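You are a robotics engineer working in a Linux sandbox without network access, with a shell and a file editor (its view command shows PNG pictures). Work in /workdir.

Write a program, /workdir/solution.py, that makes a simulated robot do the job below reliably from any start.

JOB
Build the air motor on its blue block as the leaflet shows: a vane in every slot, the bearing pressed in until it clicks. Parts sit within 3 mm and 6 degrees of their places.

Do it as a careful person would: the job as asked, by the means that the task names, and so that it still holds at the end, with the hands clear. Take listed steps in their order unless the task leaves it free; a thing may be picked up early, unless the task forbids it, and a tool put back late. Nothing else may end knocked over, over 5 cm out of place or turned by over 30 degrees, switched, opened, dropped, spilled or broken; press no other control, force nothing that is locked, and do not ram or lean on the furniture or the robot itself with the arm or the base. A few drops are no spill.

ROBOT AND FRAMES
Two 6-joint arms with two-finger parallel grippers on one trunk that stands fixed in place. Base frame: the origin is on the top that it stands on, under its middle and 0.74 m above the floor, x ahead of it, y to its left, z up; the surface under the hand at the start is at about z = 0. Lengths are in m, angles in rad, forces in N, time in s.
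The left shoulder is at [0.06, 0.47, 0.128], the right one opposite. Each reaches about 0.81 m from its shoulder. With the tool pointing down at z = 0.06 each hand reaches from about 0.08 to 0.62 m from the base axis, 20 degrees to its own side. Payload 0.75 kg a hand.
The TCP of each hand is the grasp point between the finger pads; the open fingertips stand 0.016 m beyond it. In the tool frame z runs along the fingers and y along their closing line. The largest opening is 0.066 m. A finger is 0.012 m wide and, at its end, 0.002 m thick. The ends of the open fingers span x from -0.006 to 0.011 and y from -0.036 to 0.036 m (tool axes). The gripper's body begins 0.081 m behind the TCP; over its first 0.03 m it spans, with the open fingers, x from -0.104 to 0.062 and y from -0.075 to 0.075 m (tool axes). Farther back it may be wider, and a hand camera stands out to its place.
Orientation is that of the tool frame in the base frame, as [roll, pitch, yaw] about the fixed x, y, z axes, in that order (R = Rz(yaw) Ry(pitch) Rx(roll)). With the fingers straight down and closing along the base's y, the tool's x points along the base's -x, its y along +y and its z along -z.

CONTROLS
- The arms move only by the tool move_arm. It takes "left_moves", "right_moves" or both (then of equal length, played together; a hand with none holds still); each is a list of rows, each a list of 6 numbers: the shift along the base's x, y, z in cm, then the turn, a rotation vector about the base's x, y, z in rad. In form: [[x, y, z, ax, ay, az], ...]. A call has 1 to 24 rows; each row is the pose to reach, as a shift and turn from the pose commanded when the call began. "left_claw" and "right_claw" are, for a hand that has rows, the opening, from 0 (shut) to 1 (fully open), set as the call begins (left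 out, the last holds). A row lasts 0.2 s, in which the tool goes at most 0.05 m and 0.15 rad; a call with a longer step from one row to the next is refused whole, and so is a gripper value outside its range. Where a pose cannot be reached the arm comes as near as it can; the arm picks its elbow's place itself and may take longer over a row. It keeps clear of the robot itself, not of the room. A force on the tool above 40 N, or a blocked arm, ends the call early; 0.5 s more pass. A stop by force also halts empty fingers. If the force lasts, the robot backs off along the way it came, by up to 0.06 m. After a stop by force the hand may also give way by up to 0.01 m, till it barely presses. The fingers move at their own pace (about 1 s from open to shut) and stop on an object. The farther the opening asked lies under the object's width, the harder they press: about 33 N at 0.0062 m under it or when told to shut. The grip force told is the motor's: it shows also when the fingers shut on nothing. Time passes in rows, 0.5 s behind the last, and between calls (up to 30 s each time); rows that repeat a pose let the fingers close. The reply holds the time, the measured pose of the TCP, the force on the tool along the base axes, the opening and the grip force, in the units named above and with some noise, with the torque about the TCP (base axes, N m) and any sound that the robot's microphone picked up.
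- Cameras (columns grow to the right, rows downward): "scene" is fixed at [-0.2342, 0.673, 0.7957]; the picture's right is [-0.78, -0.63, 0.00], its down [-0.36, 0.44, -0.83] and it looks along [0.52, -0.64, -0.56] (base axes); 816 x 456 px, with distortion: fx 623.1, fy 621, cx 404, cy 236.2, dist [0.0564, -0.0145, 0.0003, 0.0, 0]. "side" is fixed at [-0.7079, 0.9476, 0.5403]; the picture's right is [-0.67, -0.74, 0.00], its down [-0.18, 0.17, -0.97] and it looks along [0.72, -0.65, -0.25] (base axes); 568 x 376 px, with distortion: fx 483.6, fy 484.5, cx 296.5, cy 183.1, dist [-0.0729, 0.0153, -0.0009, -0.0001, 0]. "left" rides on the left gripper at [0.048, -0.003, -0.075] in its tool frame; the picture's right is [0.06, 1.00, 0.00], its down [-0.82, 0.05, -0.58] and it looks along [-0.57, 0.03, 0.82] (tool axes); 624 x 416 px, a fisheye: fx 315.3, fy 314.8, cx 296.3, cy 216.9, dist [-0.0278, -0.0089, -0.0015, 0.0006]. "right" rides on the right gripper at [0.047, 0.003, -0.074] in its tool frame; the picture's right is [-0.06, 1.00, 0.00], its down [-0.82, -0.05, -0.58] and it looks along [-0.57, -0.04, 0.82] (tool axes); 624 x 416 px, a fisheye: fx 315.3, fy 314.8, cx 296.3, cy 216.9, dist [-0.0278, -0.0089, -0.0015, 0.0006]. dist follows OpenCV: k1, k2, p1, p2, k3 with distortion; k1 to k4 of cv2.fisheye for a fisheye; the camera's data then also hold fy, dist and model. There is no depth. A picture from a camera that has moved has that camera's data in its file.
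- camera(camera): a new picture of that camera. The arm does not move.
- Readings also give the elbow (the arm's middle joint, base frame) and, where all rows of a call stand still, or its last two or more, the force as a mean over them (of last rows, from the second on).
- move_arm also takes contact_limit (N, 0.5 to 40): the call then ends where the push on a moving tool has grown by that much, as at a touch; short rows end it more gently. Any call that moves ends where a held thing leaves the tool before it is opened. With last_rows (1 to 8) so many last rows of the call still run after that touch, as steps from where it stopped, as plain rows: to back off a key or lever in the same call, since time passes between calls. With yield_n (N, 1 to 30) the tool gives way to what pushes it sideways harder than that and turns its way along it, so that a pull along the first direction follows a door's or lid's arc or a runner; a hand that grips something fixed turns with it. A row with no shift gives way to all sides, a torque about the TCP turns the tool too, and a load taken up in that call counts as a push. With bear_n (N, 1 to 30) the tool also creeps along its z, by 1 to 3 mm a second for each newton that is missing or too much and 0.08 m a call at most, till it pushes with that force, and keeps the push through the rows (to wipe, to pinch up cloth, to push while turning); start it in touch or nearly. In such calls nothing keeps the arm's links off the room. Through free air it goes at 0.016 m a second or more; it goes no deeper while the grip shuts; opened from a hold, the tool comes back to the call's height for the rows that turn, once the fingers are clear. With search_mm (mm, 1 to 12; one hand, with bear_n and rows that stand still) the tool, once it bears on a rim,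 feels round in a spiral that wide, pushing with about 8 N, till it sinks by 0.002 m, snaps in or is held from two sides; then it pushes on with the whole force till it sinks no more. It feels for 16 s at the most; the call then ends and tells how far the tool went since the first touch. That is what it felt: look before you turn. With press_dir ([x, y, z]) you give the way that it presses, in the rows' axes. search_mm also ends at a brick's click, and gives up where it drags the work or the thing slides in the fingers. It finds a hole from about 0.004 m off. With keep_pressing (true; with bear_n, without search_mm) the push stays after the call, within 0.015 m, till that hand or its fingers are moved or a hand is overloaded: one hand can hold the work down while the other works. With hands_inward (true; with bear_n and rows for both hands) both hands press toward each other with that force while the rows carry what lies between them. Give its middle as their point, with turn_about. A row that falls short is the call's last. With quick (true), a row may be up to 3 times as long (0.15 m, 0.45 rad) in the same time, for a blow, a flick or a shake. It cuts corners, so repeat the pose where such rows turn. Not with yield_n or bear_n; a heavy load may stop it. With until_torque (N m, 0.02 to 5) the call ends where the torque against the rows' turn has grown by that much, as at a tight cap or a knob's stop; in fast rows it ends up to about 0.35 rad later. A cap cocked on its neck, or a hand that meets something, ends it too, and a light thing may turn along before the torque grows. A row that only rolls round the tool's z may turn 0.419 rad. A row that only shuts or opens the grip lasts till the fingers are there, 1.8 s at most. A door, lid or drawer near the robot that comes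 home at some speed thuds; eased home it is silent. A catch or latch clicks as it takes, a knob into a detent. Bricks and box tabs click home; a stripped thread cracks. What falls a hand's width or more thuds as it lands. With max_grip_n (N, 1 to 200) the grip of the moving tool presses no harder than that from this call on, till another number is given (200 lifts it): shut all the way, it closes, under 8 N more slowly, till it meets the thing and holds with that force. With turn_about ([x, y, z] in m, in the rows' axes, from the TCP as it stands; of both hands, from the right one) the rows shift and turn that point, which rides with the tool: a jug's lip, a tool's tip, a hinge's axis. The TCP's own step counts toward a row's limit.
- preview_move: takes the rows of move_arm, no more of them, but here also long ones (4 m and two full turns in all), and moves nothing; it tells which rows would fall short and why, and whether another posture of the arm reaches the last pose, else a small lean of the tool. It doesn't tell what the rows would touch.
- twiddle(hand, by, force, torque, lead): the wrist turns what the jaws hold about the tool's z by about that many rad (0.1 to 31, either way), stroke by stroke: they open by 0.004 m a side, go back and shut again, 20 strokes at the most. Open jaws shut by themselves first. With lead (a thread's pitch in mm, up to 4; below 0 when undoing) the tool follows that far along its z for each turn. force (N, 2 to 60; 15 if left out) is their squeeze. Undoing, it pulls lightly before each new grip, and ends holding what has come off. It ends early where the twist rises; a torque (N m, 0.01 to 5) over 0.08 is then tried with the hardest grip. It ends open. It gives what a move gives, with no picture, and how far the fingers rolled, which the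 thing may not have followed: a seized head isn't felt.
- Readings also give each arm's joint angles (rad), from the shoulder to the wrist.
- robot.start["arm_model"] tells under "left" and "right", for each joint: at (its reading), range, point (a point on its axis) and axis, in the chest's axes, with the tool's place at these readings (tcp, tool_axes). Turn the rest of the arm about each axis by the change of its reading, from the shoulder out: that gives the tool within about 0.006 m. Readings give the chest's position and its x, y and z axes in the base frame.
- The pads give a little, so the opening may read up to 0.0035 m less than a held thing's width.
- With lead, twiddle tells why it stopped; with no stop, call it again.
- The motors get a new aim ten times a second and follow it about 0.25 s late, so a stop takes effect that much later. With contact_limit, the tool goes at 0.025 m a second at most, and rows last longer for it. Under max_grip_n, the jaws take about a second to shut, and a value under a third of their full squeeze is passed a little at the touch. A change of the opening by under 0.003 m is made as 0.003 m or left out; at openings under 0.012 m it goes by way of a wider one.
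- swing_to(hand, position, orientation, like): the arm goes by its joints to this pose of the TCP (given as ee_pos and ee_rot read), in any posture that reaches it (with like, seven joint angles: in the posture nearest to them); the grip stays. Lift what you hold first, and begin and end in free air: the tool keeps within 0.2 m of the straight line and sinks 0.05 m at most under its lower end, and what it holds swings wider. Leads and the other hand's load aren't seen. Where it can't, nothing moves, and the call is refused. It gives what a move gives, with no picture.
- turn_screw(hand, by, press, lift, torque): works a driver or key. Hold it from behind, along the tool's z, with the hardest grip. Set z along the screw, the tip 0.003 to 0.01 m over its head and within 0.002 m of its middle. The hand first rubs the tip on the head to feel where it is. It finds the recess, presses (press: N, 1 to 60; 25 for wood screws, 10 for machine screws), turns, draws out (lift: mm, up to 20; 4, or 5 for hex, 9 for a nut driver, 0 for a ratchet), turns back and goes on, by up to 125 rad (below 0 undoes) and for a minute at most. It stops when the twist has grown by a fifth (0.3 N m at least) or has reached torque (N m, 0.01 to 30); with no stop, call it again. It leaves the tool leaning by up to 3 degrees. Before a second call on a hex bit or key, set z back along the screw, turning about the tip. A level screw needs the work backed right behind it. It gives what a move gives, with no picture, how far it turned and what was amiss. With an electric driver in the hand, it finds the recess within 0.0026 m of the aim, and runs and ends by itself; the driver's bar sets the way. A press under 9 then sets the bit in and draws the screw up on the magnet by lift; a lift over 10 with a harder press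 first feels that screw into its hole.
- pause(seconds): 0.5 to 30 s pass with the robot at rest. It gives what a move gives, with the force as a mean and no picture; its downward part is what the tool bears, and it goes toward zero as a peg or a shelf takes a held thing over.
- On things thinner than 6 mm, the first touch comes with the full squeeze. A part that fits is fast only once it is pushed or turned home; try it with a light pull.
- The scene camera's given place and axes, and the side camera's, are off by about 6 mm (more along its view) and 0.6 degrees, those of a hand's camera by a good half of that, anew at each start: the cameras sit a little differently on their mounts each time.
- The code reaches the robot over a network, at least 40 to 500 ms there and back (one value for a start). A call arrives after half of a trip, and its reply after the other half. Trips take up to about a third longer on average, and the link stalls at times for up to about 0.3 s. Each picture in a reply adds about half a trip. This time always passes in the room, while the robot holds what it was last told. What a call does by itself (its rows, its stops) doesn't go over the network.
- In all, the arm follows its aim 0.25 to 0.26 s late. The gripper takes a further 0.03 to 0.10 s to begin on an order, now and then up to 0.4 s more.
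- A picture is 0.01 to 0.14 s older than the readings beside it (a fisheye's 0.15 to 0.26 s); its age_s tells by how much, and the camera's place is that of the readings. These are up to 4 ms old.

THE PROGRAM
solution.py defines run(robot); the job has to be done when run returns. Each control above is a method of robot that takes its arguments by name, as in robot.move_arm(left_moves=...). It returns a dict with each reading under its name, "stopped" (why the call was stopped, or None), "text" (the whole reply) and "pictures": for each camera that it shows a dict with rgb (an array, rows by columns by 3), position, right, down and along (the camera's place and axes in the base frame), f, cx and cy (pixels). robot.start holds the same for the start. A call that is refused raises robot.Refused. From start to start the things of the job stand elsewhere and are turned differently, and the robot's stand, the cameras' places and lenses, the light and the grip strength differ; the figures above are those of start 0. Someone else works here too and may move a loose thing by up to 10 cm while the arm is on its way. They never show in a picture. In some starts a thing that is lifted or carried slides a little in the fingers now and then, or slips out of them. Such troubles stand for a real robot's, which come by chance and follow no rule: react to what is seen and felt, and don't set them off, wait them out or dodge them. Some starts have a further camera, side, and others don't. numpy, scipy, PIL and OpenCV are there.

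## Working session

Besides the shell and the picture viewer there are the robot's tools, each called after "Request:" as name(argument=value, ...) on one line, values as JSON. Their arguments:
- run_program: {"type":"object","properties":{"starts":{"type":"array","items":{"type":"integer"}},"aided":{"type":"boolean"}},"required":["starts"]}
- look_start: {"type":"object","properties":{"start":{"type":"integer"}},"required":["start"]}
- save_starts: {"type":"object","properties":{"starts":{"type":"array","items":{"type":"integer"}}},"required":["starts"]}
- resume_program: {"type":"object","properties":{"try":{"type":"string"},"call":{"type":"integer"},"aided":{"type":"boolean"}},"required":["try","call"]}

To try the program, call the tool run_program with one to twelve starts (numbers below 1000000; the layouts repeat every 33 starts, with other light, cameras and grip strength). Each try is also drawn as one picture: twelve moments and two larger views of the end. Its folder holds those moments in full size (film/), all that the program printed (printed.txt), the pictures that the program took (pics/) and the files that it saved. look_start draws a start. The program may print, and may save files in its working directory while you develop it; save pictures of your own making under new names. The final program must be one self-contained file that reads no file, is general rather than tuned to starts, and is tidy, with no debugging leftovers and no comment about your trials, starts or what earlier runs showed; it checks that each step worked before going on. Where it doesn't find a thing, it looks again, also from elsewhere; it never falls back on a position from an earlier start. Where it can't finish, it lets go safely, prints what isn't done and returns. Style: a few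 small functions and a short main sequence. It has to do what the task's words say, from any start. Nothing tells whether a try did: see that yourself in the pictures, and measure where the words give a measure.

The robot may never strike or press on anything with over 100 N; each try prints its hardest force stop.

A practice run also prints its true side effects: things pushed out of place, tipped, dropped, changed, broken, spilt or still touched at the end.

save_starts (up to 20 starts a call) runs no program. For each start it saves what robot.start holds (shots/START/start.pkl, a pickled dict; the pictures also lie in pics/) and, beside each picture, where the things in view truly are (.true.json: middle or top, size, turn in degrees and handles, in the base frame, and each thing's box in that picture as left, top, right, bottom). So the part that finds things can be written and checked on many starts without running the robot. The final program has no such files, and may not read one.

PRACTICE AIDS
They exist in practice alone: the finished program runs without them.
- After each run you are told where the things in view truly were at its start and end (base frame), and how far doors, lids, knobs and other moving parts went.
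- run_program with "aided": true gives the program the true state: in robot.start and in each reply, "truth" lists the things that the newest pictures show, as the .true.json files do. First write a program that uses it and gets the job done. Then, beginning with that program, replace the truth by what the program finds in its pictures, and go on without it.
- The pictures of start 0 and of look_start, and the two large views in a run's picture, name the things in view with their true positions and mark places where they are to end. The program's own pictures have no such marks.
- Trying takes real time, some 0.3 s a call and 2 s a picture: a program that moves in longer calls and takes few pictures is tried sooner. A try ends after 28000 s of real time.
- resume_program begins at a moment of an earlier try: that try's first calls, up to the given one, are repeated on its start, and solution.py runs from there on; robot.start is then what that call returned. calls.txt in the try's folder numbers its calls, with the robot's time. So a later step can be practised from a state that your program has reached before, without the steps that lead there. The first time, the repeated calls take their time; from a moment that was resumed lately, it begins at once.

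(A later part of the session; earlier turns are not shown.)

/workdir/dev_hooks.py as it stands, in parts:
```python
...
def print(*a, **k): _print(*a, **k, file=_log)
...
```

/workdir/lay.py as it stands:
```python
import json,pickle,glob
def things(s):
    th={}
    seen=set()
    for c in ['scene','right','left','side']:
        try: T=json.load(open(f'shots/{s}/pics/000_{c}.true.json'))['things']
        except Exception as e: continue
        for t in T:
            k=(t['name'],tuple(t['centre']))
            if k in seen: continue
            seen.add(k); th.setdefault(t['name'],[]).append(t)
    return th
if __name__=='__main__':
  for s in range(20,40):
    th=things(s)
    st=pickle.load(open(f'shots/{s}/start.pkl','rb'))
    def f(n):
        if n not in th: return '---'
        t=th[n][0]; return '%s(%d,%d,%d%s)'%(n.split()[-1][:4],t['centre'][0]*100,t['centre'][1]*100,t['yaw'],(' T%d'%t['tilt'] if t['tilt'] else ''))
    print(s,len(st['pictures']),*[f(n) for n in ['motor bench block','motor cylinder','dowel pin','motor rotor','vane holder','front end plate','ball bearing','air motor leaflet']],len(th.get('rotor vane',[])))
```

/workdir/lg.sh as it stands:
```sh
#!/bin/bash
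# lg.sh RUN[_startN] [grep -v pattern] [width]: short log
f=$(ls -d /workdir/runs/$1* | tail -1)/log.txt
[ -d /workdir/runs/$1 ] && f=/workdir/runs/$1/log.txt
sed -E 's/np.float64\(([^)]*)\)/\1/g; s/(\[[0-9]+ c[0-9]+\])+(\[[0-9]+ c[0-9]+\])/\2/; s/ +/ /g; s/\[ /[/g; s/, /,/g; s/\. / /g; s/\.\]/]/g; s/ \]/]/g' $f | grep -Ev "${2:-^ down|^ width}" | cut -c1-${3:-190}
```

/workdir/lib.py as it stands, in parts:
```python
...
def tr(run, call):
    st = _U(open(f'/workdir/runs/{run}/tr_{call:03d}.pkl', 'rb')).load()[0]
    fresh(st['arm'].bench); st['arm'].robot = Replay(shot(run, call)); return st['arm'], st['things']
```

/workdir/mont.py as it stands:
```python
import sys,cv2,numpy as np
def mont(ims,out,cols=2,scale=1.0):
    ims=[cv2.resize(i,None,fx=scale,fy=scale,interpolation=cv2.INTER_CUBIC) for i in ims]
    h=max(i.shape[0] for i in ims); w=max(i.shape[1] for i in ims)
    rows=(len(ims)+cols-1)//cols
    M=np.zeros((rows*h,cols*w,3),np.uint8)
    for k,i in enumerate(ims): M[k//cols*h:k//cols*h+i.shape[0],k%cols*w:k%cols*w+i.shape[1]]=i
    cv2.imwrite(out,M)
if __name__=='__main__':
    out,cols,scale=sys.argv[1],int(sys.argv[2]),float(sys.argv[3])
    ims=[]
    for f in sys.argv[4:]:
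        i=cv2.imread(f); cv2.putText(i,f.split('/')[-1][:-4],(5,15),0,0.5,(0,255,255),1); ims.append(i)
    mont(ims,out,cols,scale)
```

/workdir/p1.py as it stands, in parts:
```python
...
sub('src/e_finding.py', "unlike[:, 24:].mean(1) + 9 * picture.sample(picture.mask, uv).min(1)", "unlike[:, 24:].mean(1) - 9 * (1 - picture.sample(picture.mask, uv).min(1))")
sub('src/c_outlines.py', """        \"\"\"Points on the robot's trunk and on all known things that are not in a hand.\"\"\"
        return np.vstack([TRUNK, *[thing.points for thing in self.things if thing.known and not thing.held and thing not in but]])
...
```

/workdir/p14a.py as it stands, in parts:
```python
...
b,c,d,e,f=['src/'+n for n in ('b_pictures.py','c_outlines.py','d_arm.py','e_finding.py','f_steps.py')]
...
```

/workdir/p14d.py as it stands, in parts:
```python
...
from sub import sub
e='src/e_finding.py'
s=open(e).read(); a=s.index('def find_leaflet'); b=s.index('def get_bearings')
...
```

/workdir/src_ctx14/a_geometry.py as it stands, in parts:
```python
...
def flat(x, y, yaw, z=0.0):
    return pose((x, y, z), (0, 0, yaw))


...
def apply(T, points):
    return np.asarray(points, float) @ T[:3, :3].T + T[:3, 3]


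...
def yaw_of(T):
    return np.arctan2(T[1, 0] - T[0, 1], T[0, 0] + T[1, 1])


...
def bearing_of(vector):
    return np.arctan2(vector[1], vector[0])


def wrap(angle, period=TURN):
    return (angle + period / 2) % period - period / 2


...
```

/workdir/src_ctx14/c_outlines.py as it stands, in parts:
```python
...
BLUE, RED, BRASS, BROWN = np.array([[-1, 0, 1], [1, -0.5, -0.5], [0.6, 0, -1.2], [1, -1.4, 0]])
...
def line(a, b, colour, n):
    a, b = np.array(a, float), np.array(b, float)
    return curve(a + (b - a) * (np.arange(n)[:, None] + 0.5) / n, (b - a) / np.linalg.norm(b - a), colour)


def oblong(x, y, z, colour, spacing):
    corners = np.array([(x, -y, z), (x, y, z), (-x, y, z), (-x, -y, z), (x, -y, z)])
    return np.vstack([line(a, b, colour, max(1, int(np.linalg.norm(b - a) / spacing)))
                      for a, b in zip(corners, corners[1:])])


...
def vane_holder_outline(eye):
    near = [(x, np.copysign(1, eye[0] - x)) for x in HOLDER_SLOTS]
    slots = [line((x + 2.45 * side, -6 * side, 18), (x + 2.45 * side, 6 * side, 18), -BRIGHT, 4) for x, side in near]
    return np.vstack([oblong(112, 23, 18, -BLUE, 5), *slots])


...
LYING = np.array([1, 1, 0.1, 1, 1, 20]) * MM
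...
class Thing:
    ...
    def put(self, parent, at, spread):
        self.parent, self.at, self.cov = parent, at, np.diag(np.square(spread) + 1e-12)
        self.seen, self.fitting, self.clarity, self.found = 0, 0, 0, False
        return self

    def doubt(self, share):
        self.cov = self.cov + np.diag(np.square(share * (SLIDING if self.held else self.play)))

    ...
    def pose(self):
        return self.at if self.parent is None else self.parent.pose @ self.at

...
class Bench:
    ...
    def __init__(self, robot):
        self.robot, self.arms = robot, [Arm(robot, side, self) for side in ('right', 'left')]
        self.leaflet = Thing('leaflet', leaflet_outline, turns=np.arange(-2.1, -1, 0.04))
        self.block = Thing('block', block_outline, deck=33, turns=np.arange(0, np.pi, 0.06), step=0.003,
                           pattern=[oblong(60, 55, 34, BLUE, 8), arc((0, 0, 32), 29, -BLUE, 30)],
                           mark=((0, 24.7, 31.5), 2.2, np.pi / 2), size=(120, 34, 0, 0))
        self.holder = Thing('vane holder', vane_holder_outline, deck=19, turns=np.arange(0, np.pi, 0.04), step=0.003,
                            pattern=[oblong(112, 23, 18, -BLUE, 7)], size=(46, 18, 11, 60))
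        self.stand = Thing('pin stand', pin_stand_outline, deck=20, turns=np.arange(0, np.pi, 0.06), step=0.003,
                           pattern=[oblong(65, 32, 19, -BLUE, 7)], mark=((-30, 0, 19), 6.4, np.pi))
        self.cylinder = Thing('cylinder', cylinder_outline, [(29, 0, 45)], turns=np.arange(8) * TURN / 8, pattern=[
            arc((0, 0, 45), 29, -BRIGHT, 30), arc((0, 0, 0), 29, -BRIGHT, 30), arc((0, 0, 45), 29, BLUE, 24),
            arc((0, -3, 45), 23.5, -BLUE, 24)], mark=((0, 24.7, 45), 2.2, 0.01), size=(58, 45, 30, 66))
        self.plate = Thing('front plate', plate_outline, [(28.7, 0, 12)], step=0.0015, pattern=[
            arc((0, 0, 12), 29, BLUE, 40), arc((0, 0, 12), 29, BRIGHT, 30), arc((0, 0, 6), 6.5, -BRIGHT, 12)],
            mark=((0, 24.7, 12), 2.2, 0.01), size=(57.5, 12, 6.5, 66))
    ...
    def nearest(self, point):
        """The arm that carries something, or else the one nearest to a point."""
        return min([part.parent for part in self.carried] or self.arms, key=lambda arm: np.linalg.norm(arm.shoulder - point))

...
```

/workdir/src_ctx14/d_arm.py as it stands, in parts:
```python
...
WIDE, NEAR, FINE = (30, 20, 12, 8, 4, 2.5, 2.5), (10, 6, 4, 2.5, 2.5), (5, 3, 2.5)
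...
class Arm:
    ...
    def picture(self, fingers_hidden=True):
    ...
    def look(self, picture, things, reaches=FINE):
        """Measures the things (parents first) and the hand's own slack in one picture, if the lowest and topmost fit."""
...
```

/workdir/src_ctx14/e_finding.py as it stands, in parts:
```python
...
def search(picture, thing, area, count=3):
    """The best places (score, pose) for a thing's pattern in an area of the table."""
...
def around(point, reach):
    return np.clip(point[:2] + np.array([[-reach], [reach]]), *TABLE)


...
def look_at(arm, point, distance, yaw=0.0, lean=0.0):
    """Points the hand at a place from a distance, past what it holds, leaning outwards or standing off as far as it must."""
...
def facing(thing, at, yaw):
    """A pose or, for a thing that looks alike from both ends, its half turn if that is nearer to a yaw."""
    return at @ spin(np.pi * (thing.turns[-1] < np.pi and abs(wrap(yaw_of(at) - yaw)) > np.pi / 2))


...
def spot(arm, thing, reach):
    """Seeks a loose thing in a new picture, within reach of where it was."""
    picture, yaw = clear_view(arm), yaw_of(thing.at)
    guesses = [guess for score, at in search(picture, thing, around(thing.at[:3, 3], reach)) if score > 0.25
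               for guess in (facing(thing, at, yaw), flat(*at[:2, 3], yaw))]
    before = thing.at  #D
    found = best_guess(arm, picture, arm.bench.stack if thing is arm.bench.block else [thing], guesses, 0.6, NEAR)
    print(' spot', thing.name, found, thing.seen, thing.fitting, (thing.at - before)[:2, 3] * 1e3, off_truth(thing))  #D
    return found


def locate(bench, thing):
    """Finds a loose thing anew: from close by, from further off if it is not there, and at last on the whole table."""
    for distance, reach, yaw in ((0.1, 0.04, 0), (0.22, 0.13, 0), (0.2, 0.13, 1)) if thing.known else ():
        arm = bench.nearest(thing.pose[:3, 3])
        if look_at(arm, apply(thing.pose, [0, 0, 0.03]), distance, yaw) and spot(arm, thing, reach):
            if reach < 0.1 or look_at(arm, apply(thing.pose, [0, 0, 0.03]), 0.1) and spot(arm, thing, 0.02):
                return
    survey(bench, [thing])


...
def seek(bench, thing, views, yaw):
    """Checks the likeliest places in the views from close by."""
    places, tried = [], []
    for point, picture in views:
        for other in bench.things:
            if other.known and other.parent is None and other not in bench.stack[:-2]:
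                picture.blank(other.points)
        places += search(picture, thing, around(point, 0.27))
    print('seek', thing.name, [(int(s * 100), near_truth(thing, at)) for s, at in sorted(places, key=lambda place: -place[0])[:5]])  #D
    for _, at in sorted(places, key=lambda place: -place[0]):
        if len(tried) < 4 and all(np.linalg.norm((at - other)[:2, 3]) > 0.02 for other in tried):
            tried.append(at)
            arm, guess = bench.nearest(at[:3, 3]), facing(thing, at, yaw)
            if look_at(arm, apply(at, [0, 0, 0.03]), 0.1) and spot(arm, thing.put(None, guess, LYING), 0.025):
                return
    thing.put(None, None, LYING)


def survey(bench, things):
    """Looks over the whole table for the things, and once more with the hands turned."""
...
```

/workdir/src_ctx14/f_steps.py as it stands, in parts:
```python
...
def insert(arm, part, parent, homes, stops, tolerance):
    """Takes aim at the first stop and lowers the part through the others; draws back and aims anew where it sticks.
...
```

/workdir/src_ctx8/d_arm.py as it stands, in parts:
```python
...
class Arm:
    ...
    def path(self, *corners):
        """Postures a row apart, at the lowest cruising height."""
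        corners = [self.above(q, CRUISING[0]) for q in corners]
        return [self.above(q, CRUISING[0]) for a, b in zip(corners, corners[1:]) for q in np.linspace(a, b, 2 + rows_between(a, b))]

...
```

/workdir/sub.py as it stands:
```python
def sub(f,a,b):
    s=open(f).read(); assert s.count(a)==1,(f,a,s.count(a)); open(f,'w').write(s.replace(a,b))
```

```bash
cd /workdir && cat > p15a.py <<'EOF'
import sys; sys.path.insert(0,'.')
from sub import sub
sub('src/c_outlines.py', """def oblong(x, y, z, colour, spacing):
    corners = np.array([(x, -y, z), (x, y, z), (-x, y, z), (-x, -y, z), (x, -y, z)])
    return np.vstack([line(a, b, colour, max(1, int(np.linalg.norm(b - a) / spacing)))
""", """def oblong(x, y, z, colour, spacing, fewest=1):
    corners = np.array([(x, -y, z), (x, y, z), (-x, y, z), (-x, -y, z), (x, -y, z)])
    return np.vstack([line(a, b, colour, max(fewest, int(np.linalg.norm(b - a) / spacing)))
""")
sub('src/c_outlines.py', "oblong(112, 23, 18, -BLUE, 5), *slots", "oblong(112, 23, 18, -BLUE, 6, 16), *slots")
sub('src/c_outlines.py', "pattern=[oblong(112, 23, 18, -BLUE, 7)]", "pattern=[oblong(112, 23, 18, -BLUE, 8, 12)]")
sub('src/e_finding.py', """    guesses = [guess for score, at in search(picture, thing, around(thing.at[:3, 3], reach)) if score > 0.25
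               for guess in (facing(thing, at, yaw), flat(*at[:2, 3], yaw))]
""", """    places = [at for score, at in search(picture, thing, around(thing.at[:3, 3], reach)) if score > 0.25]
    guesses = [guess for at in places for guess in (facing(thing, at, yaw), flat(*at[:2, 3], yaw))]
    if any(np.linalg.norm((at - thing.at)[:2, 3]) < 0.02 for at in places):
        guesses.append(thing.at)
""")
sub('src/e_finding.py', '''def locate(bench, thing):
    """Finds a loose thing anew: from close by, from further off if it is not there, and at last on the whole table."""
    for distance, reach, yaw in ((0.1, 0.04, 0), (0.22, 0.13, 0), (0.2, 0.13, 1)) if thing.known else ():
        arm = bench.nearest(thing.pose[:3, 3])
        if look_at(arm, apply(thing.pose, [0, 0, 0.03]), distance, yaw) and spot(arm, thing, reach):
            if reach < 0.1 or look_at(arm, apply(thing.pose, [0, 0, 0.03]), 0.1) and spot(arm, thing, 0.02):
                return
    survey(bench, [thing])
''', '''def look_for(bench, thing, distance, reach, yaw=0.0):
    """Looks for a loose thing where it was; the long vane holder is to lie across the picture, so that both ends show."""
    point, arm = apply(thing.pose, [0, 0, 0.03]), bench.nearest(thing.pose[:3, 3])
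    across = wrap(yaw_of(thing.pose) + np.pi / 2 - bearing_of(point - arm.shoulder), np.pi)
    return look_at(arm, point, distance, yaw + across * (thing is bench.holder)) and spot(arm, thing, reach)


def locate(bench, thing):
    """Finds a loose thing anew: from close by, from further off if it is not there, and at last on the whole table."""
    for distance, reach, yaw in ((0.1, 0.04, 0), (0.22, 0.13, 0), (0.2, 0.13, 1)) if thing.known else ():
        if look_for(bench, thing, distance, reach, yaw) and (reach < 0.1 or look_for(bench, thing, 0.1, 0.02)):
            return
    survey(bench, [thing])
''')
sub('src/e_finding.py', """            arm, guess = bench.nearest(at[:3, 3]), facing(thing, at, yaw)
            if look_at(arm, apply(at, [0, 0, 0.03]), 0.1) and spot(arm, thing.put(None, guess, LYING), 0.025):
""", """            if look_for(bench, thing.put(None, facing(thing, at, yaw), LYING), 0.1, 0.025):
""")
EOF
python p15a.py && OMP_NUM_THREADS=1 python t70.py
```

```text
071_start199 327 former 3 old 35 new True 3 0.88 [(0.56, 2), (0.47, 38), (0.42, 32)]
071_start202 307 former 9 old 9 new True 10 0.91 [(0.52, 12), (0.44, 42), (0.4, 30)]
071_start202 341 former 9 old 9 new True 9 0.92 [(0.52, 11), (0.45, 38), (0.4, 30)]
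071_start202 373 former 10 old 17 new True 10 0.91 [(0.51, 13), (0.45, 42), (0.41, 28)]
071_start202 411 former 10 old 17 new True 10 0.88 [(0.51, 11), (0.46, 38), (0.41, 31)]
071_start202 501 former 10 old 10 new True 10 0.91 [(0.52, 11), (0.46, 39), (0.41, 31)]
071_start202 536 former 9 old 9 new True 9 0.92 [(0.52, 10), (0.46, 37), (0.37, 31)]
071_start44 283 former 8 old 8 new True 8 0.89 [(0.65, 10), (0.46, 43), (0.4, 29)]
071_start44 347 former 9 old 9 new True 9 0.91 [(0.65, 8), (0.46, 40), (0.4, 31)]
071_start44 389 former 8 old 7 new True 8 0.88 [(0.64, 10), (0.47, 34), (0.41, 30)]
071_start44 422 former 7 old 8 new True 9 0.78 [(0.63, 9), (0.46, 37), (0.41, 28)]
071_start44 459 former 8 old 10 new True 9 0.79 [(0.65, 10), (0.47, 35), (0.42, 30)]
071_start47 421 former 15 old 43 new True 36 0.84 [(0.6, 15), (0.43, 31), (0.17, 44)]
071_start47 547 former 1 old 36 new True 2 0.87 [(0.57, 6), (0.47, 38), (0.4, 37)]
071_start47 637 former 2 old 16 new True 3 0.89 [(0.55, 7), (0.45, 39), (0.36, 33)]
6 43
```

```bash
cd /workdir && ./lg.sh 071_start47 'xxxx' 200 | sed -n '342,352p;365,385p'; grep -h -A3 "^.*round" runs/071*/log.txt | grep -c . ; python - <<'EOF'
import re,glob,numpy as np
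# how far off is the hand from the vane at closing?
rows=[]
for f in glob.glob('/workdir/runs/0[5-7]*/log.txt'):
    last=None
    for l in open(f):
        m=re.search(r' settle (\w+)',l)
        if m: last=m[1]
        m=re.search(r' round \[(.*?)\]',l)
        if m and last=='vane' : rows.append(np.array(m[1].split(),float))
r=np.array(rows); print(len(r)); np.set_printoptions(precision=1,suppress=True)
print(np.percentile(np.abs(r),[50,90,97,99,100],axis=0))
EOF
```

```text
STEP set_vane
 slot costs [1.9 2.07 1.78 1.95 1.87 2.04 2.17 2.34 3.49 3.31 2.22 2.39] [6,7,8,9]
 guesses vane holder [0.6,0.91]
[194 c605] spot vane holder True 102 96 [0.15 -0.38] true-off [2 1] 179
plan vane right 2.19 lean 0.15 [1.21 -0.08 2.29 -0.18 0.9 1.42] [1.11 0.29 1.59 0.13 1.36 -2.16]
[195 c608] settle vane [0.2 0.2 9.8 12.1 17.7] [(120,113),(40,35)]
[196 c610] settle vane [0.3 -0 0.2 3.2 5.1] [(113,105),(40,37)]
[197 c613] round [-0.36 1.08 -1.05 7.36 -8.63] [(96,82),(40,37)]
 width 0.0018 32.8
[198 c616] guesses vane [0.82,0.73,0.72,0.32,0.72,0.73,0.55,0.26]
 held 35 35 [-0.57 0.06 0 12.85 -4.41] true [-2 -0 -0] tilt 0
STEP set_vane
 slot costs [1.93 2.04 1.81 1.92 1.9 2.02 2.2 2.31 3.47 3.33 2.23 2.35] [8,9]
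 guesses vane holder [0.6,0.67,0.67,0.7,0.7]
[206 c637] spot vane holder True 96 70 [-0.8 -16.8] true-off [1 -16] 179
plan vane right 3.31 lean 0.15 [1.21 -0.02 2.22 -0.18 0.91 1.42] [1.19 0.19 1.75 0.01 1.07 0.05]
[207 c640] wide [('vane holder',119,79),('vane',40,7)][208 c640] -> [0.39 16.14 0.34] [(127,121),(40,39)]
 settle vane [-0.3 21.7 7.9 64.8 -33] [(127,121),(40,39)]
[209 c642] settle vane [0.4 -0.8 0.1 20.9 8.2] [(112,109),(40,34)]
[210 c645] round [0.26 0.02 0.23 2.86 13.53] [(95,86),(40,35)]
 width 0.0018 32.8
[211 c648] guesses vane [0.41,0.65,-0.09,-0.14,0.22,0.64,0.16,0.19]
[212 c648] held 38 32 [-4.06 -0.07 0.13 98.25 -4.17] true [-3 -1 1] tilt 4
[213 c650] guesses vane [0.77,0.66,0.35,0.34,0.17,0.65,0.1,0.22]
 peek vane 38 31 [0.39 -0.12 -0.12 10.36 -0.59] true [-3 -1 -1] tilt 7 
[214 c652] guesses vane [0.36,0.63,0.41,0.34,0.64,0.63,0.1,-0.07]
[215 c652] AGAIN
[216 c654] guesses vane [0.1,0.63,0.4,0.35,0.64,0.29,0.1,-0.04]
[217 c654] peek vane 40 35 [2.81 0.3 0.75 84.98 -9.11] true [-3 -3 0] tilt 17 
[218 c656] wide [('block',55,23),('pin',0,0),('cylinder',58,21),('rotor',90,29),('vane',40,18)][219 c656] -> [0 0 0] [(55,23),(0,0),(58,25),(90,26),(40,18)]
lost sight [('block',55,23),('pin',0,0),('cylinder',58,25),('rotor',90,26),('vane',40,18)]
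TROUBLE set_vane the rotor cannot be seen
509
309
[[ 0.4  0.4  0.3  3.8  3.5]
 [ 1.   1.   0.9  7.2  8.3]
 [ 1.3  1.4  1.2  9.1 10.3]
 [ 1.6  1.7  1.6 10.8 12.6]
 [ 7.8  2.6  2.5 16.8 14.7]]
```

```bash
cd /workdir && cat > t71.py <<'EOF'
# does the holder fit after each vane is lifted?
from lib import *
import re, sys
out = []
for run in sorted(glob.glob('runs/07[01]*')):
    run = run[5:]
    if len(glob.glob(f'runs/{run}/pics/*')) < 50: continue
    L = open(f'runs/{run}/log.txt').read()
    for m in re.finditer(r' width 0.00[0-4]\d* .*\n\[\d+ c(\d+)\]', L):
        arm, things = tr(run, int(m[1])); b = arm.bench
        base = b.holder if things[-1].name == 'vane' else b.stand
        at = base.at; base.doubt(1); p = arm.picture(); ok = arm.look(p, [base] + things, NEAR)
        out.append((round(base.share, 2), run, m[1], base.name, ok, base.seen, base.fitting, ((base.at - at)[:3, 3] * 1e3).round(1)))
for o in sorted(out)[:14]: print(*o)
print(len(out))
EOF
OMP_NUM_THREADS=1 python t71.py
```

```text
0.04 071_start47 648 vane holder False 130 6 [0. 0. 0.]
0.56 071_start199 343 vane holder True 124 72 [-0.8  0.1  0.1]
0.63 071_start46 441 vane holder True 130 85 [ 1.4 -0.1 -0.1]
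0.64 071_start46 508 vane holder True 130 86 [ 0.4 -1.   0. ]
0.79 071_start47 111 pin stand True 48 41 [-0.1  0.   0. ]
0.8 071_start49 326 vane holder True 123 102 [ 0.7 -0.1 -0. ]
0.81 071_start49 360 vane holder True 130 108 [-0.   0.3 -0. ]
0.81 071_start49 401 vane holder True 130 109 [ 0.2 -0.9 -0. ]
0.81 071_start49 464 vane holder True 130 108 [ 0.7 -0.7 -0. ]
0.82 071_start69 347 vane holder True 130 110 [-0.   1.   0.1]
0.83 071_start202 320 vane holder True 122 104 [ 0.  -0.1 -0. ]
0.85 071_start25 364 vane holder True 130 114 [ 0.5 -0.7 -0. ]
0.85 071_start46 369 vane holder True 130 114 [ 0.3 -0.8 -0.1]
0.86 071_start44 359 vane holder True 130 115 [-0.9  0.3  0.1]
52
```

```bash
cd /workdir && ./lg.sh 071_start49 'xxxx' 200 | grep -E 'slot costs|plan vane|turned|TROUB|rotor yaw|STEP set_vane' | tail -22; ./lg.sh 071_start202 'xxxx' 200 | awk '/c411/,/c456/' | cut -c1-170
```

```text
TROUBLE set_cylinder the arm met something on its way
STEP set_vane
 slot costs [3.61 6.37 3.4 6.92 3.47 6.74 3.11 2.91 2.64 2.44 4.74 6.01] [0,1,2,3,4,5,6,7,8,9,10,11]
plan vane right 2.44 lean 0.45 [1.74 0.09 2.14 -0.58 0.84 1.68] [1.18 0.52 1.28 0.23 0.92 -0.47]
STEP set_vane
 slot costs [6.01 inf 5.94 7.31 5.98 inf 3.07 2.86 2.66 2.45 inf inf] [0,1,2,3,4,5,6,7,10,11]
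plan vane right 2.86 lean 0.45 [1.7 -0 2.27 -0.6 0.8 1.67] [1.38 0.6 1.14 -0.36 1.1 0.99]
STEP set_vane
 slot costs [inf inf 6.95 7.19 inf inf 3.07 2.86 2.7 2.49 inf inf] [0,1,2,3,4,5,10,11]
plan vane right 6.95 lean 0.3 [1.53 -0.08 2.31 -0.37 0.78 1.35] [1.22 0.76 0.82 0.12 1.27 -0.36]
STEP set_vane
 slot costs [inf inf 7.08 7.35 inf inf 3.07 2.84 2.76 2.53 inf inf] [0,1,4,5,10,11]
 turned -1.08 [1.25 -2.08 0.43 9.04 0.91] [-4.3,10.8,1.0]
[169 c447] rotor yaw 6.4 ['cyl [0 0 53] 2/0','pin [0 24 48] -89/0','rot [0 0 61] -53/0',[(52,14.9,0),(52,15.0,0),(52,15.2,0)]]
plan vane right 2.64 lean 0.45 [1.59 -0.21 2.49 -0.61 0.74 1.6] [1.16 0.54 1.24 0.28 0.97 -0.62]
STEP set_vane
 slot costs [inf inf inf inf 7.41 7.74 inf inf 3.04 2.75 2.96 2.67] [0,1,4,5]
plan vane right 7.41 lean 0.3 [1.36 -0.28 2.52 -0.35 0.73 1.18] [1.22 0.77 0.8 0.15 1.29 -0.48]
TROUBLE set_vane a place is out of reach
TROUBLE set_vane a place is out of reach
TROUBLE set_vane a place is out of reach
TROUBLE set_vane a place is out of reach
[151 c411] spot vane holder True 103 74 [-0.35 12.48] true-off [-10 14] -180
plan vane right 2.11 lean 0.15 [1.56 0.05 2.14 0.12 0.95 -1.74] [1.17 0.03 1.96 0.09 1.19 -1.93]
[152 c415] wide [('vane holder',128,84),('vane',40,8)][153 c415] -> [-0.08 -12.33 0.42] [(127,124),(31,29)]
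 settle vane [-0.6 -11.9 10.6 12.5 -5.2] [(127,124),(31,29)]
[154 c417] settle vane [0.2 0.9 0.2 2.2 13.7] [(122,117),(40,38)]
[155 c420] round [-1.12 0.05 -0.51 2.4 3.55] [(112,104),(40,36)]
 width 0.0018 32.5
[156 c423] guesses vane [0.82,0.73,0.32,0.25,0.72,0.73,0.3,0.18]
 held 37 36 [0.58 -0.09 -0.09 15.28 -4.93] true [10 -2 -1] tilt 0
[157 c425] guesses vane [0.81,0.73,0.33,0.25,0.72,0.73,0.22,0.13]
 peek vane 37 37 [0.12 -0.03 -0.14 2.06 -3.24] true [11 -5 -1] tilt 1 
[158 c427] guesses vane [0.82,0.46,-0.02,-0.07,0.33,0.33,0.37,0.14]
 settle vane [0.6 -0.4 12 2.2 3.1] [(85,80),(0,0),(71,58),(64,58),(37,32)]
[159 c429] guesses vane [0.36,0.31,-0.07,-0.12,0.39,0.17,0.39,0.1]
[160 c429] AGAIN
[161 c432] guesses vane [0.81,0.72,0.71,0.25,0.72,0.73,0.22,0.21]
 peek vane 37 37 [0.06 -0 -0.06 1.1 -0.39] true [10 -5 -1] tilt 1 
[162 c434] guesses vane [0.75,0.38,0.02,-0.14,0.37,0.36,0.39,0.14]
 settle vane [1.3 1.5 11.5 6 4.3] [(85,78),(0,0),(74,59),(66,61),(37,33)]
[163 c436] guesses vane [0.52,0.34,-0.05,-0.13,0.51,0.23,0.51,0.12]
 settle vane [-0 -0.9 -0.3 4.6 5.7] [(85,76),(0,0),(67,50),(50,43),(37,24)]
[164 c438] guesses vane [0.36,0.3,-0.09,-0.14,0.45,0.21,0.45,0.07]
[165 c438] AGAIN
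[166 c441] guesses vane [0.81,0.72,0.33,0.25,0.72,0.72,0.24,0.2]
 peek vane 37 36 [-0.04 -0.01 0.02 1.72 -0.49] true [11 -5 -2] tilt 1 
[167 c443] guesses vane [0.65,0.37,0.04,0.26,0.19,0.27,0.44,0.11]
 settle vane [0.3 0.5 11 0.9 4.3] [(85,76),(0,0),(72,58),(63,58),(37,29)]
[168 c445] guesses vane [0.35,0.27,-0.09,-0.12,0.34,0.14,0.33,0.05]
 settle vane [0.9 0.2 -0.2 1.1 -3.4] [(84,77),(0,0),(68,53),(49,45),(37,14)]
[169 c447] guesses vane [0.36,0.32,-0.06,-0.11,0.43,0.17,0.43,0.08]
[170 c447] AGAIN
[171 c450] guesses vane [0.81,0.73,0.33,-0.16,0.72,0.73,0.21,0.18]
 peek vane 37 37 [0.05 -0 -0.02 0.49 -0.01] true [11 -5 -1] tilt 1 
[172 c452] guesses vane [0.69,0.37,0.06,-0.14,0.4,0.34,0.41,0.11]
 settle vane [0.9 0.1 10.9 3.2 7.3] [(86,78),(0,0),(71,58),(64,58),(37,31)]
[173 c454] guesses vane [0.36,0.25,-0.08,-0.13,0.42,0.2,0.42,0.1]
[174 c454] AGAIN
[175 c457] guesses vane [0.82,0.73,0.32,0.25,0.72,0.73,0.21,0.21]
 peek vane 37 37 [0.02 -0.01 -0.04 0.41 -0.34] true [11 -5 -1] tilt 1 
[176 c459] guesses vane [0.64,0.38,0.08,-0.11,0.2,0.19,0.36,0.1]
 settle vane [0.9 0.5 11.6 2.5 10.5] [(85,79),(0,0),(73,60),(64,58),(37,30)]
[177 c461] guesses vane [0.4,0.27,-0.04,-0.11,0.37,0.18,0.36,0.09]
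 settle vane [1.2 -0.3 -0.4 3.8 -7.9] [(83,72),(0,0),(68,55),(51,47),(37,24)]
[178 c463] guesses vane [0.35,0.34,-0.07,-0.13,0.44,0.15,0.44,0.09]
[179 c463] AGAIN
[180 c466] guesses vane [0.8,0.71,0.33,0.25,0.71,0.72,0.21,0.15]
 peek vane 37 37 [-0 -0.01 -0.02 0.77 -0.31] true [11 -5 -1] tilt 1 
[181 c468] guesses vane [0.63,0.37,0.04,0.28,0.24,0.19,0.46,0.07]
 settle vane [-0.2 0.6 10.8 3.7 -3.5] [(86,78),(0,0),(71,54),(61,56),(37,26)]
[182 c470] guesses vane [0.39,0.24,-0.06,-0.11,0.35,0.15,0.33,0.02]
 settle vane [0.8 -0.1 -0 2.9 0.4] [(85,79),(0,0),(68,55),(50,46),(37,21)]
[183 c472] guesses vane [0.36,0.33,-0.08,-0.13,0.44,0.19,0.44,0.04]
[184 c472] AGAIN
[185 c475] guesses vane [0.8,0.71,0.33,0.28,0.71,0.72,0.22,0.18]
 peek vane 37 37 [0.02 0 -0.03 0.28 -0.04] true [11 -5 -1] tilt 1 
[186 c477] guesses vane [0.74,0.37,0.04,-0.12,0.36,0.25,0.44,0.16]
 settle vane [0.6 -0.1 12 3.6 2.5] [(85,78),(0,0),(71,60),(63,59),(37,30)]
[187 c479] guesses vane [0.35,0.33,-0.07,-0.12,0.4,0.26,0.4,0.11]
[188 c479] AGAIN
[189 c482] guesses vane [0.79,0.7,0.33,0.25,0.7,0.71,0.19,0.16]
 peek vane 37 37 [-0.02 -0 -0.02 0.97 -0.52] true [11 -5 -1] tilt 1 
[190 c484] guesses vane [0.77,0.41,0.1,0.04,0.41,0.21,0.32,0.07]
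 settle vane [1 -0.3 11.5 7.6 7.6] [(85,75),(0,0),(73,56),(64,55),(37,32)]
[191 c486] guesses vane [0.36,0.25,-0.08,-0.13,0.32,0.13,0.32,0.05]
 settle vane [0.8 0.2 -0.2 3.5 -1.2] [(85,77),(0,0),(68,54),(49,45),(37,18)]
[192 c488] guesses vane [0.35,0.28,-0.09,-0.13,0.34,0.08,0.34,0.04]
 settle vane [-0.5 0.4 -0.1 3.4 -1.6] [(85,73),(0,0),(67,52),(46,42),(37,16)]
[193 c490] lower vane 41.0 [-0.1 0 -0.6 3.8 -0.1] 0.0 [(82,73),(0,0),(63,51),(44,41),(21,17)] true [10 -6 -1] tilt 1
[194 c492] lower vane 34.0 [0.7 -0.2 0.2 7.2 0] -0.9 [(81,71),(0,0),(57,46),(39,35),(17,15)] true [10 -5 -1] tilt 1
[195 c494] lower vane 29.0 [1 0.2 0.1 3.3 0.4] -1.0 [(79,69),(0,0),(56,47),(27,25),(15,2)] true [10 -6 -1] tilt 1
 sunk [0.2 0.29 17.2 1.47 -0.27] 3.1 148 0 [1.3,1.3,5.9]
[196 c499] ends [13.3 -5.5 -5.5 -5.5 14.1 14.1] 33.0 [(52,13.2,0),(52,14.1,0),(52,14.2,0),(52,14.9,0)]
CHECKPOINT s12 call 499
STEP set_vane
 slot costs [2.11 2.11 3.33 3.33 2.42 2.42 2.05 2.05 1.91 1.9 1.92 1.91] [2,3,4,5]
 guesses vane holder [0.6,0.9]
[197 c501] spot vane holder True 99 93 [-0.47 0.91] true-off [-10 3] -180
plan vane right 2.41 lean 0.15 [1.56 0.12 2.05 0.12 0.98 -1.73] [1.37 0.12 1.84 -0.15 1.3 2.54]
[198 c505] settle vane [-1.4 3.2 9.3 44.4 21.7] [(126,124),(40,40)]
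[199 c507] settle vane [0.6 -0.3 -0.4 3 -4.6] [(121,119),(40,40)]
[200 c510] round [1.27 0.53 1.02 0.45 3.23] [(113,109),(40,39)]
 width 0.0018 33.0
[201 c513] guesses vane [0.81,0.73,0.72,-0.15,0.72,0.73,0.46,0.24]
 held 39 39 [0.32 -0.08 -0.21 12.51 -3.77] true [10 -3 0] tilt 3
[202 c516] guesses vane [0.83,0.74,0.35,0.31,0.74,0.75,0.46,0.2]
 peek vane 38 38 [-0.02 -0.02 -0.12 0.85 -2.6] true [10 -6 -1] tilt 1 
[203 c518] guesses vane [0.79,0.45,0.04,0.33,0.32,0.32,0.53,0.23]
 settle vane [1.2 0.2 9.9 8.8 2.7] [(71,70),(13,7),(87,65),(69,60),(38,29)]
[204 c520] guesses vane [0.74,0.38,-0.1,-0.16,0.54,0.33,0.52,0.23]
 settle vane [-0.3 0.8 -0.1 5.8 0.7] [(74,74),(13,4),(82,56),(52,40),(38,25)]
[205 c522] guesses vane [0.74,0.43,-0.06,-0.13,0.58,0.32,0.57,0.26]
 settle vane [-0.4 -0.1 0.6 4.3 -1.3] [(73,73),(13,8),(85,59),(51,39),(38,24)]
[206 c524] lower vane 41.0 [-0.3 -0.4 -0.1 6.1 -1.4] -0.3 [(71,71),(9,7),(78,51),(45,33),(23,22)] true [10 -5 -1] tilt 1
[207 c526] lower vane 34.0 [-0.1 -0.4 -0.2 2.4 -6.4] -0.6 [(69,69),(2,1),(71,51),(41,27),(16,14)] true [10 -5 -2] tilt 1
[208 c528] lower vane 29.0 [0.5 -0.7 -1.1 8 7.1] -3.7 [(66,66),(1,0),(66,47),(34,20),(13,4)] true [10 -5 -1] tilt 1
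 sunk [-0.2 -0.67 27.78 5.89 -1.41] -3.1 -91 2 [2.6,11.3,-0.3]
[209 c533] ends [13.7 -5.5 14.1 13.3 13.7 -5.5] 41.0 [(52,13.2,0),(52,14.1,0),(52,14.2,0),(52,14.3,0),(52,14.9,0)]
CHECKPOINT s13 call 533
STEP set_vane
 slot costs [3.55 2.1 3.44 3.39 3.51 2.4 3.71 2.04 4.64 1.89 3.86 1.9] [2,3]
 guesses vane holder [0.6,0.9]
[210 c536] spot vane holder True 99 93 [-0.17 0.71] true-off [-9 2] -180
plan vane right 3.4 lean 0.15 [1.56 0.22 1.9 0.11 1.02 -1.72] [1.26 0.13 1.82 -0.01 1.32 -2.87]
[211 c540] settle vane [-0 3.1 8.3 38.8 35.2] [(123,122),(40,40)]
[212 c542] settle vane [0.2 -0.1 0.1 2.4 -4.8] [(115,114),(40,40)]
[213 c545] round [-0.39 0.33 0.4 2.37 -5.99] [(105,100),(40,40)]
 width 0.0018 32.9
[214 c548] guesses vane [0.68,0.59,0.58,0.24,0.33,0.59,0.5,0.25]
 held 37 37 [0.38 -0.05 -0.19 13.27 -5.78] true [12 -3 0] tilt 3
[215 c550] guesses vane [0.74,0.66,0.23,0.2,0.36,0.66,0.28,0.24]
 peek vane 37 33 [-0.1 -0.02 -0.11 3.19 -3.8] true [10 -4 -1] tilt 0 
[216 c552] guesses vane [0.81,0.56,0.12,-0.11,0.33,0.27,0.5,0.15]
 settle vane [1.2 -0.6 10.7 3.3 5.5] [(82,75),(0,0),(74,62),(65,58),(37,27)]
[217 c554] guesses vane [0.73,0.43,-0.06,-0.11,0.63,0.46,0.63,0.18]
 settle vane [-0.2 1 -0.9 6.1 -5.2] [(84,77),(0,0),(68,53),(46,40),(37,25)]
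[218 c556] guesses vane [0.76,0.44,-0.06,-0.09,0.61,0.45,0.6,0.16]
 settle vane [0.8 0.3 -0.3 3.1 0.6] [(83,75),(0,0),(68,54),(51,44),(37,21)]
[219 c558] lower vane 41.0 [0.4 -0.1 0.2 1.3 0.8] -0.2 [(81,73),(0,0),(63,50),(44,37),(21,17)] true [10 -5 -1] tilt 1
[220 c560] lower vane 34.0 [0.2 -0.2 0.3 2 7.4] 0.1 [(80,71),(0,0),(59,47),(39,33),(18,15)] true [10 -5 -1] tilt 1
[221 c562] lower vane 29.0 [0.3 -0.1 -0.3 1.5 6.9] 0.8 [(78,71),(0,0),(56,48),(26,22),(15,5)] true [10 -5 -2] tilt 1
 sunk [0.06 0 20.72 1.31 0.82] -3.1 -150 1 [0.7,2.2,4.5]
[222 c567] ends [14.1 14.1 13.7 13.7 -5.5 14.5] 28.0 [(52,13.2,0),(52,13.6,0),(52,14.1,0),(52,14.2,0),(52,14.3,0),(52,14.9,0)]
CHECKPOINT s14 call 567
STEP check_vanes
 guesses block [0.6,0.96]
[223 c570] spot block True 93 93 [-0.02 -0.3] true-off [-10 4] 1
[224 c571] ends [13.7 13.3 14.1 13.3 13.7 14.1] 37.0 [(52,13.2,0),(52,13.6,0),(52,14.1,0),(52,14.2,0),(52,14.3,0),(52,14.9,0)]
[225 c573] ends [14.1 13.3 13.7 13.7 13.7 14.9] 40.0 [(52,13.2,0),(52,13.6,0),(52,14.1,0),(52,14.2,0),(52,14.3,0),(52,14.9,0)]
[226 c576] ends [13.7 13.3 14.1 13.7 13.3 14.5] 36.0 [(52,13.2,0),(52,13.6,0),(52,14.1,0),(52,14.2,0),(52,14.3,0),(52,14.9,0)]
 guesses block [0.6,0.96]
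[227 c578] spot block True 97 97 [0.24 0.03] true-off [-10 4] 1
[228 c579] slots 0.1 0.2
[229 c579]CHECKPOINT s15 call 579
STEP set_plate
 guesses front plate [0.6,0.9]
[230 c581] spot front plate True 132 123 [0.07 -0.13] true-off [-14 0] -1
 relay front plate [2.79 3.07] 4.0 [array([0.4 ,-0.35]),array([0.12,0.06])]
plan front plate right 3.56 lean 0.3 [2.09 0.63 1.39 -0.39 1.12 -1.54] [0.18 0.33 1.9 0.22 1.08 0.79]
[231 c585] settle front plate [1 0.3 7.8 15 0.4] [(112,77)]
[232 c587] settle front plate [0.1 1.1 -0.8 3.2 -1.8] [(112,72)]
[233 c590] round [-0.03 0.41 -0.36 1.32 -3.2] [(112,76)]
 width 0.0569 33.4
[235 c593] guesses front plate [0.69,0.68,0.64,0.32,0.57,0.7,0.53,0.6]
[236 c593] held 104 81 [-0.2 -0.24 -1.23 69.66 24.92] true [14 1 1] tilt 1
 down [-0.69 -0.72 9.96 4.04 -0.9] 4.8 true [4 -9 0] tilt 4
 down [-0.84 -1.54 3.02 4.4 -1.85] 4.0 true [4 -9 -0] tilt 4
 down [-0.59 -1.15 -0.08 4.26 -0.6] 8.3 true [4 -9 0] tilt 1
 down [-0.57 -1.14 -0.26 5.17 1.03] 10.5 true [4 -9 0] tilt 0
 guesses front plate [0.6,0.86,0.86]
[237 c606] spot front plate True 132 117 [1.13 -0.1] true-off [-4 10] 1
plan front plate right 2.08 lean 0.0 [0.33 0.24 2.01 -0.06 0.88 0.85] [1.29 0.03 2.01 -0.06 1.1 0.83]
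[238 c609] settle front plate [-0.2 0.1 8.7 11.7 7.6] [(132,94)]
[239 c611] settle front plate [-0.8 0.7 -0.1 2.9 -4.2] [(132,104)]
[240 c614] round [0.28 0.08 -0.48 3.22 0.24] [(129,101)]
 width 0.0572 32.6
[242 c617] guesses front plate [0.81,0.74,0.73,0.74,0.74,0.74,0.73,0.73]
 held 122 102 [-0.06 0.08 -0.19 9.79 1.38] true [4 -10 -0] tilt 0
[244 c620] guesses front plate [0.81,0.72,0.72,0.29,0.71,0.73,0.71,0.73]
 peek front plate 124 97 [0.07 0.37 -1.21 5.44 68.1] true [8 -6 -2] tilt 1 (13,9,array([0.12,24.96,83.49]))
[246 c622] guesses front plate [0.79,0.72,0.72,0.72,0.72,0.72,0.72,0.73]
 peek front plate 124 95 [0.01 -0.02 -0.03 1.8 -0.85] true [10 -5 -1] tilt 0 (13,9,array([0.12,25.17,83.48]))
[247 c624] settle front plate [-0.2 0.4 10.6 4.1 -4.8] [(59,58),(53,37),(0,0),(124,94)]
[248 c626] settle front plate [0.2 -0.6 -0.3 0.7 -0.4] [(52,52),(51,36),(0,0),(124,92)]
[249 c628] lower front plate 23.0 [-0.3 -0 0 1.4 -3.6] 2.2 [(52,51),(44,31),(0,0),(124,95)] true [10 -5 -1] tilt 0
[250 c630] lower front plate 16.0 [0.1 0.2 -0.1 2.9 -1] 2.0 [(50,50),(40,31),(14,12),(119,86)] true [10 -5 -0] tilt 0
[251 c632] lower front plate 11.0 [0.1 0.2 0.3 3.4 -0.2] 1.8 [(50,49),(37,27),(16,16),(119,91)] true [10 -5 -1] tilt 0
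[252 c634] lower front plate 7.0 [0.2 0.3 -0.7 3.5 -0.3] 2.1 [(57,55),(32,20),(18,16),(119,96)] true [10 -5 -1] tilt 0
[253 c636] lower front plate 3.0 [-0 0.2 0.9 4.9 -2.5] 1.6 [(65,61),(32,23),(20,16),(119,90)] true [10 -5 -1] tilt 0
[254 c638] lower front plate -3.0 [-0.4 0.4 3.5 4.6 3.3] 9.4 [(64,59),(31,18),(22,19),(115,93)] true [10 -5 -1] tilt 0
[256 c644] placed front plate [-0.21 0.51 0.21 0.22 3.1] [(63,61),(0,0),(35,25),(22,20),(126,86)] ['cyl [0 1 53] 0/0','pin [0 26 48] -57/1','rot [0 1 61] 59/0','pla [-1 1
CHECKPOINT s16 call 644
STEP set_bearing
 guesses bearing [0.6,0.95]
[257 c648] spot bearing True 78 78 [-0.08 0.26] true-off [-11 3] 135
 relay bearing [] 0.13 []
plan bearing right 1.83 lean 0.0 [1.29 0.65 1.31 -0.06 1.17 -0.34] [1.3 0.01 1.98 -0.06 1.14 -0.21]
[258 c655] settle bearing [1.2 -3.9 4.9 16.6 2.6] [(78,78)]
[259 c657] settle bearing [0.3 0.5 1 1.7 -5.6] [(78,78)]
[260 c660] round [-0.15 -0.95 -0.05 1.04 -2.8] [(78,78)]
 width 0.0266 32.9
[261 c663] held 77 70 [0.02 -0.08 -0.18 3.01 -0.1] true [12 -4 0] tilt 1
[262 c665] peek bearing 77 75 [0 -0.05 -0.16 3.85 -0.03] true [10 -6 -1] tilt 0 
[263 c667] settle bearing [-0.5 1.1 10 5 3.7] [(55,55),(0,0),(33,24),(0,0),(96,83),(77,71)]
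[264 c669] settle bearing [0.2 -0.9 0.1 3.1 -4.7] [(64,64),(0,0),(34,25),(0,0),(89,77),(77,69)]
[265 c671] settle bearing [-0.1 -0.1 0.1 5.9 5.5] [(62,62),(0,0),(34,25),(0,0),(91,75),(77,70)]
[266 c673] lower bearing 13.0 [-0.1 0 -0.4 5.6 3.7] -0.8 [(62,61),(0,0),(34,24),(0,0),(91,76),(77,73)] true [9 -5 -1] tilt 0
[267 c675] lower bearing 7.0 [-0.1 -0.1 0.5 6.3 2.4] -0.5 [(58,56),(0,0),(34,23),(14,14),(88,76),(77,75)] true [9 -4 -1] tilt 0
[268 c677] lower bearing 3.0 [0.2 -0.2 -0.1 3.4 1.2] -1.9 [(55,54),(0,0),(33,24),(16,13),(85,72),(65,63)] true [10 -5 -1] tilt 0
[270 c683] placed bearing [-0.33 -0.44 1.1 0.14 0] [(74,74),(0,0),(36,25),(18,15),(105,82),(65,61)] ['cyl [0 1 53] 0/0','pin [0 26 48] -57/1','rot [0 1 61] 59/0','pla [0 
CHECKPOINT s17 call 683
STEP press_bearing
 guesses block [0.6,0.95]
[271 c685] spot block True 83 83 [-0.4 0.25] true-off [-11 5] 1
plan rotor right 2.07 lean 0.0 [1.3 0 1.96 -0.06 1.17 0.06] [1.3 0 1.96 -0.06 1.17 0.06]
[272 c688] settle bearing [-0.1 -0.5 11.5 4.5 -1.7] [(67,66),(0,0),(34,23),(18,13),(95,75),(66,61)]
[273 c690] settle bearing [-0.6 0.6 -0.3 4.4 1] [(65,65),(0,0),(34,24),(18,13),(94,75),(62,51)]
[274 c693] round [-1.04 -0.15 0.21 5.35 0.95] [(59,59),(0,0),(34,22),(18,14),(87,76),(55,45)]
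 press 6 [-1.36 -0.2 -7.1 4.42 -0.47] [-0.6,-2.7,9.2] None
 press 12 [-1.18 0.56 -7.24 5.55 -0.78] [0.0,-1.1,17.7] None
 press 18 [-1.17 0.56 -7.34 5.54 -0.8] [-0.1,0.6,21.9] None
SOUND heard: snap
 press 24 [-0.76 1.43 -7.97 10.33 -4.27] [-1.2,-2.5,28.5] snap
END 701 2550 cam 532 move 1845 cpu 166 ['cyl [0 1 53] 0/0','pin [0 25 48] -57/0','rot [0 1 61] 59/0','pla [0 0 81] 0/0','bea [0 0 85] 117/0',[(52,13.2,0),(52,13.6,0),(52,
```

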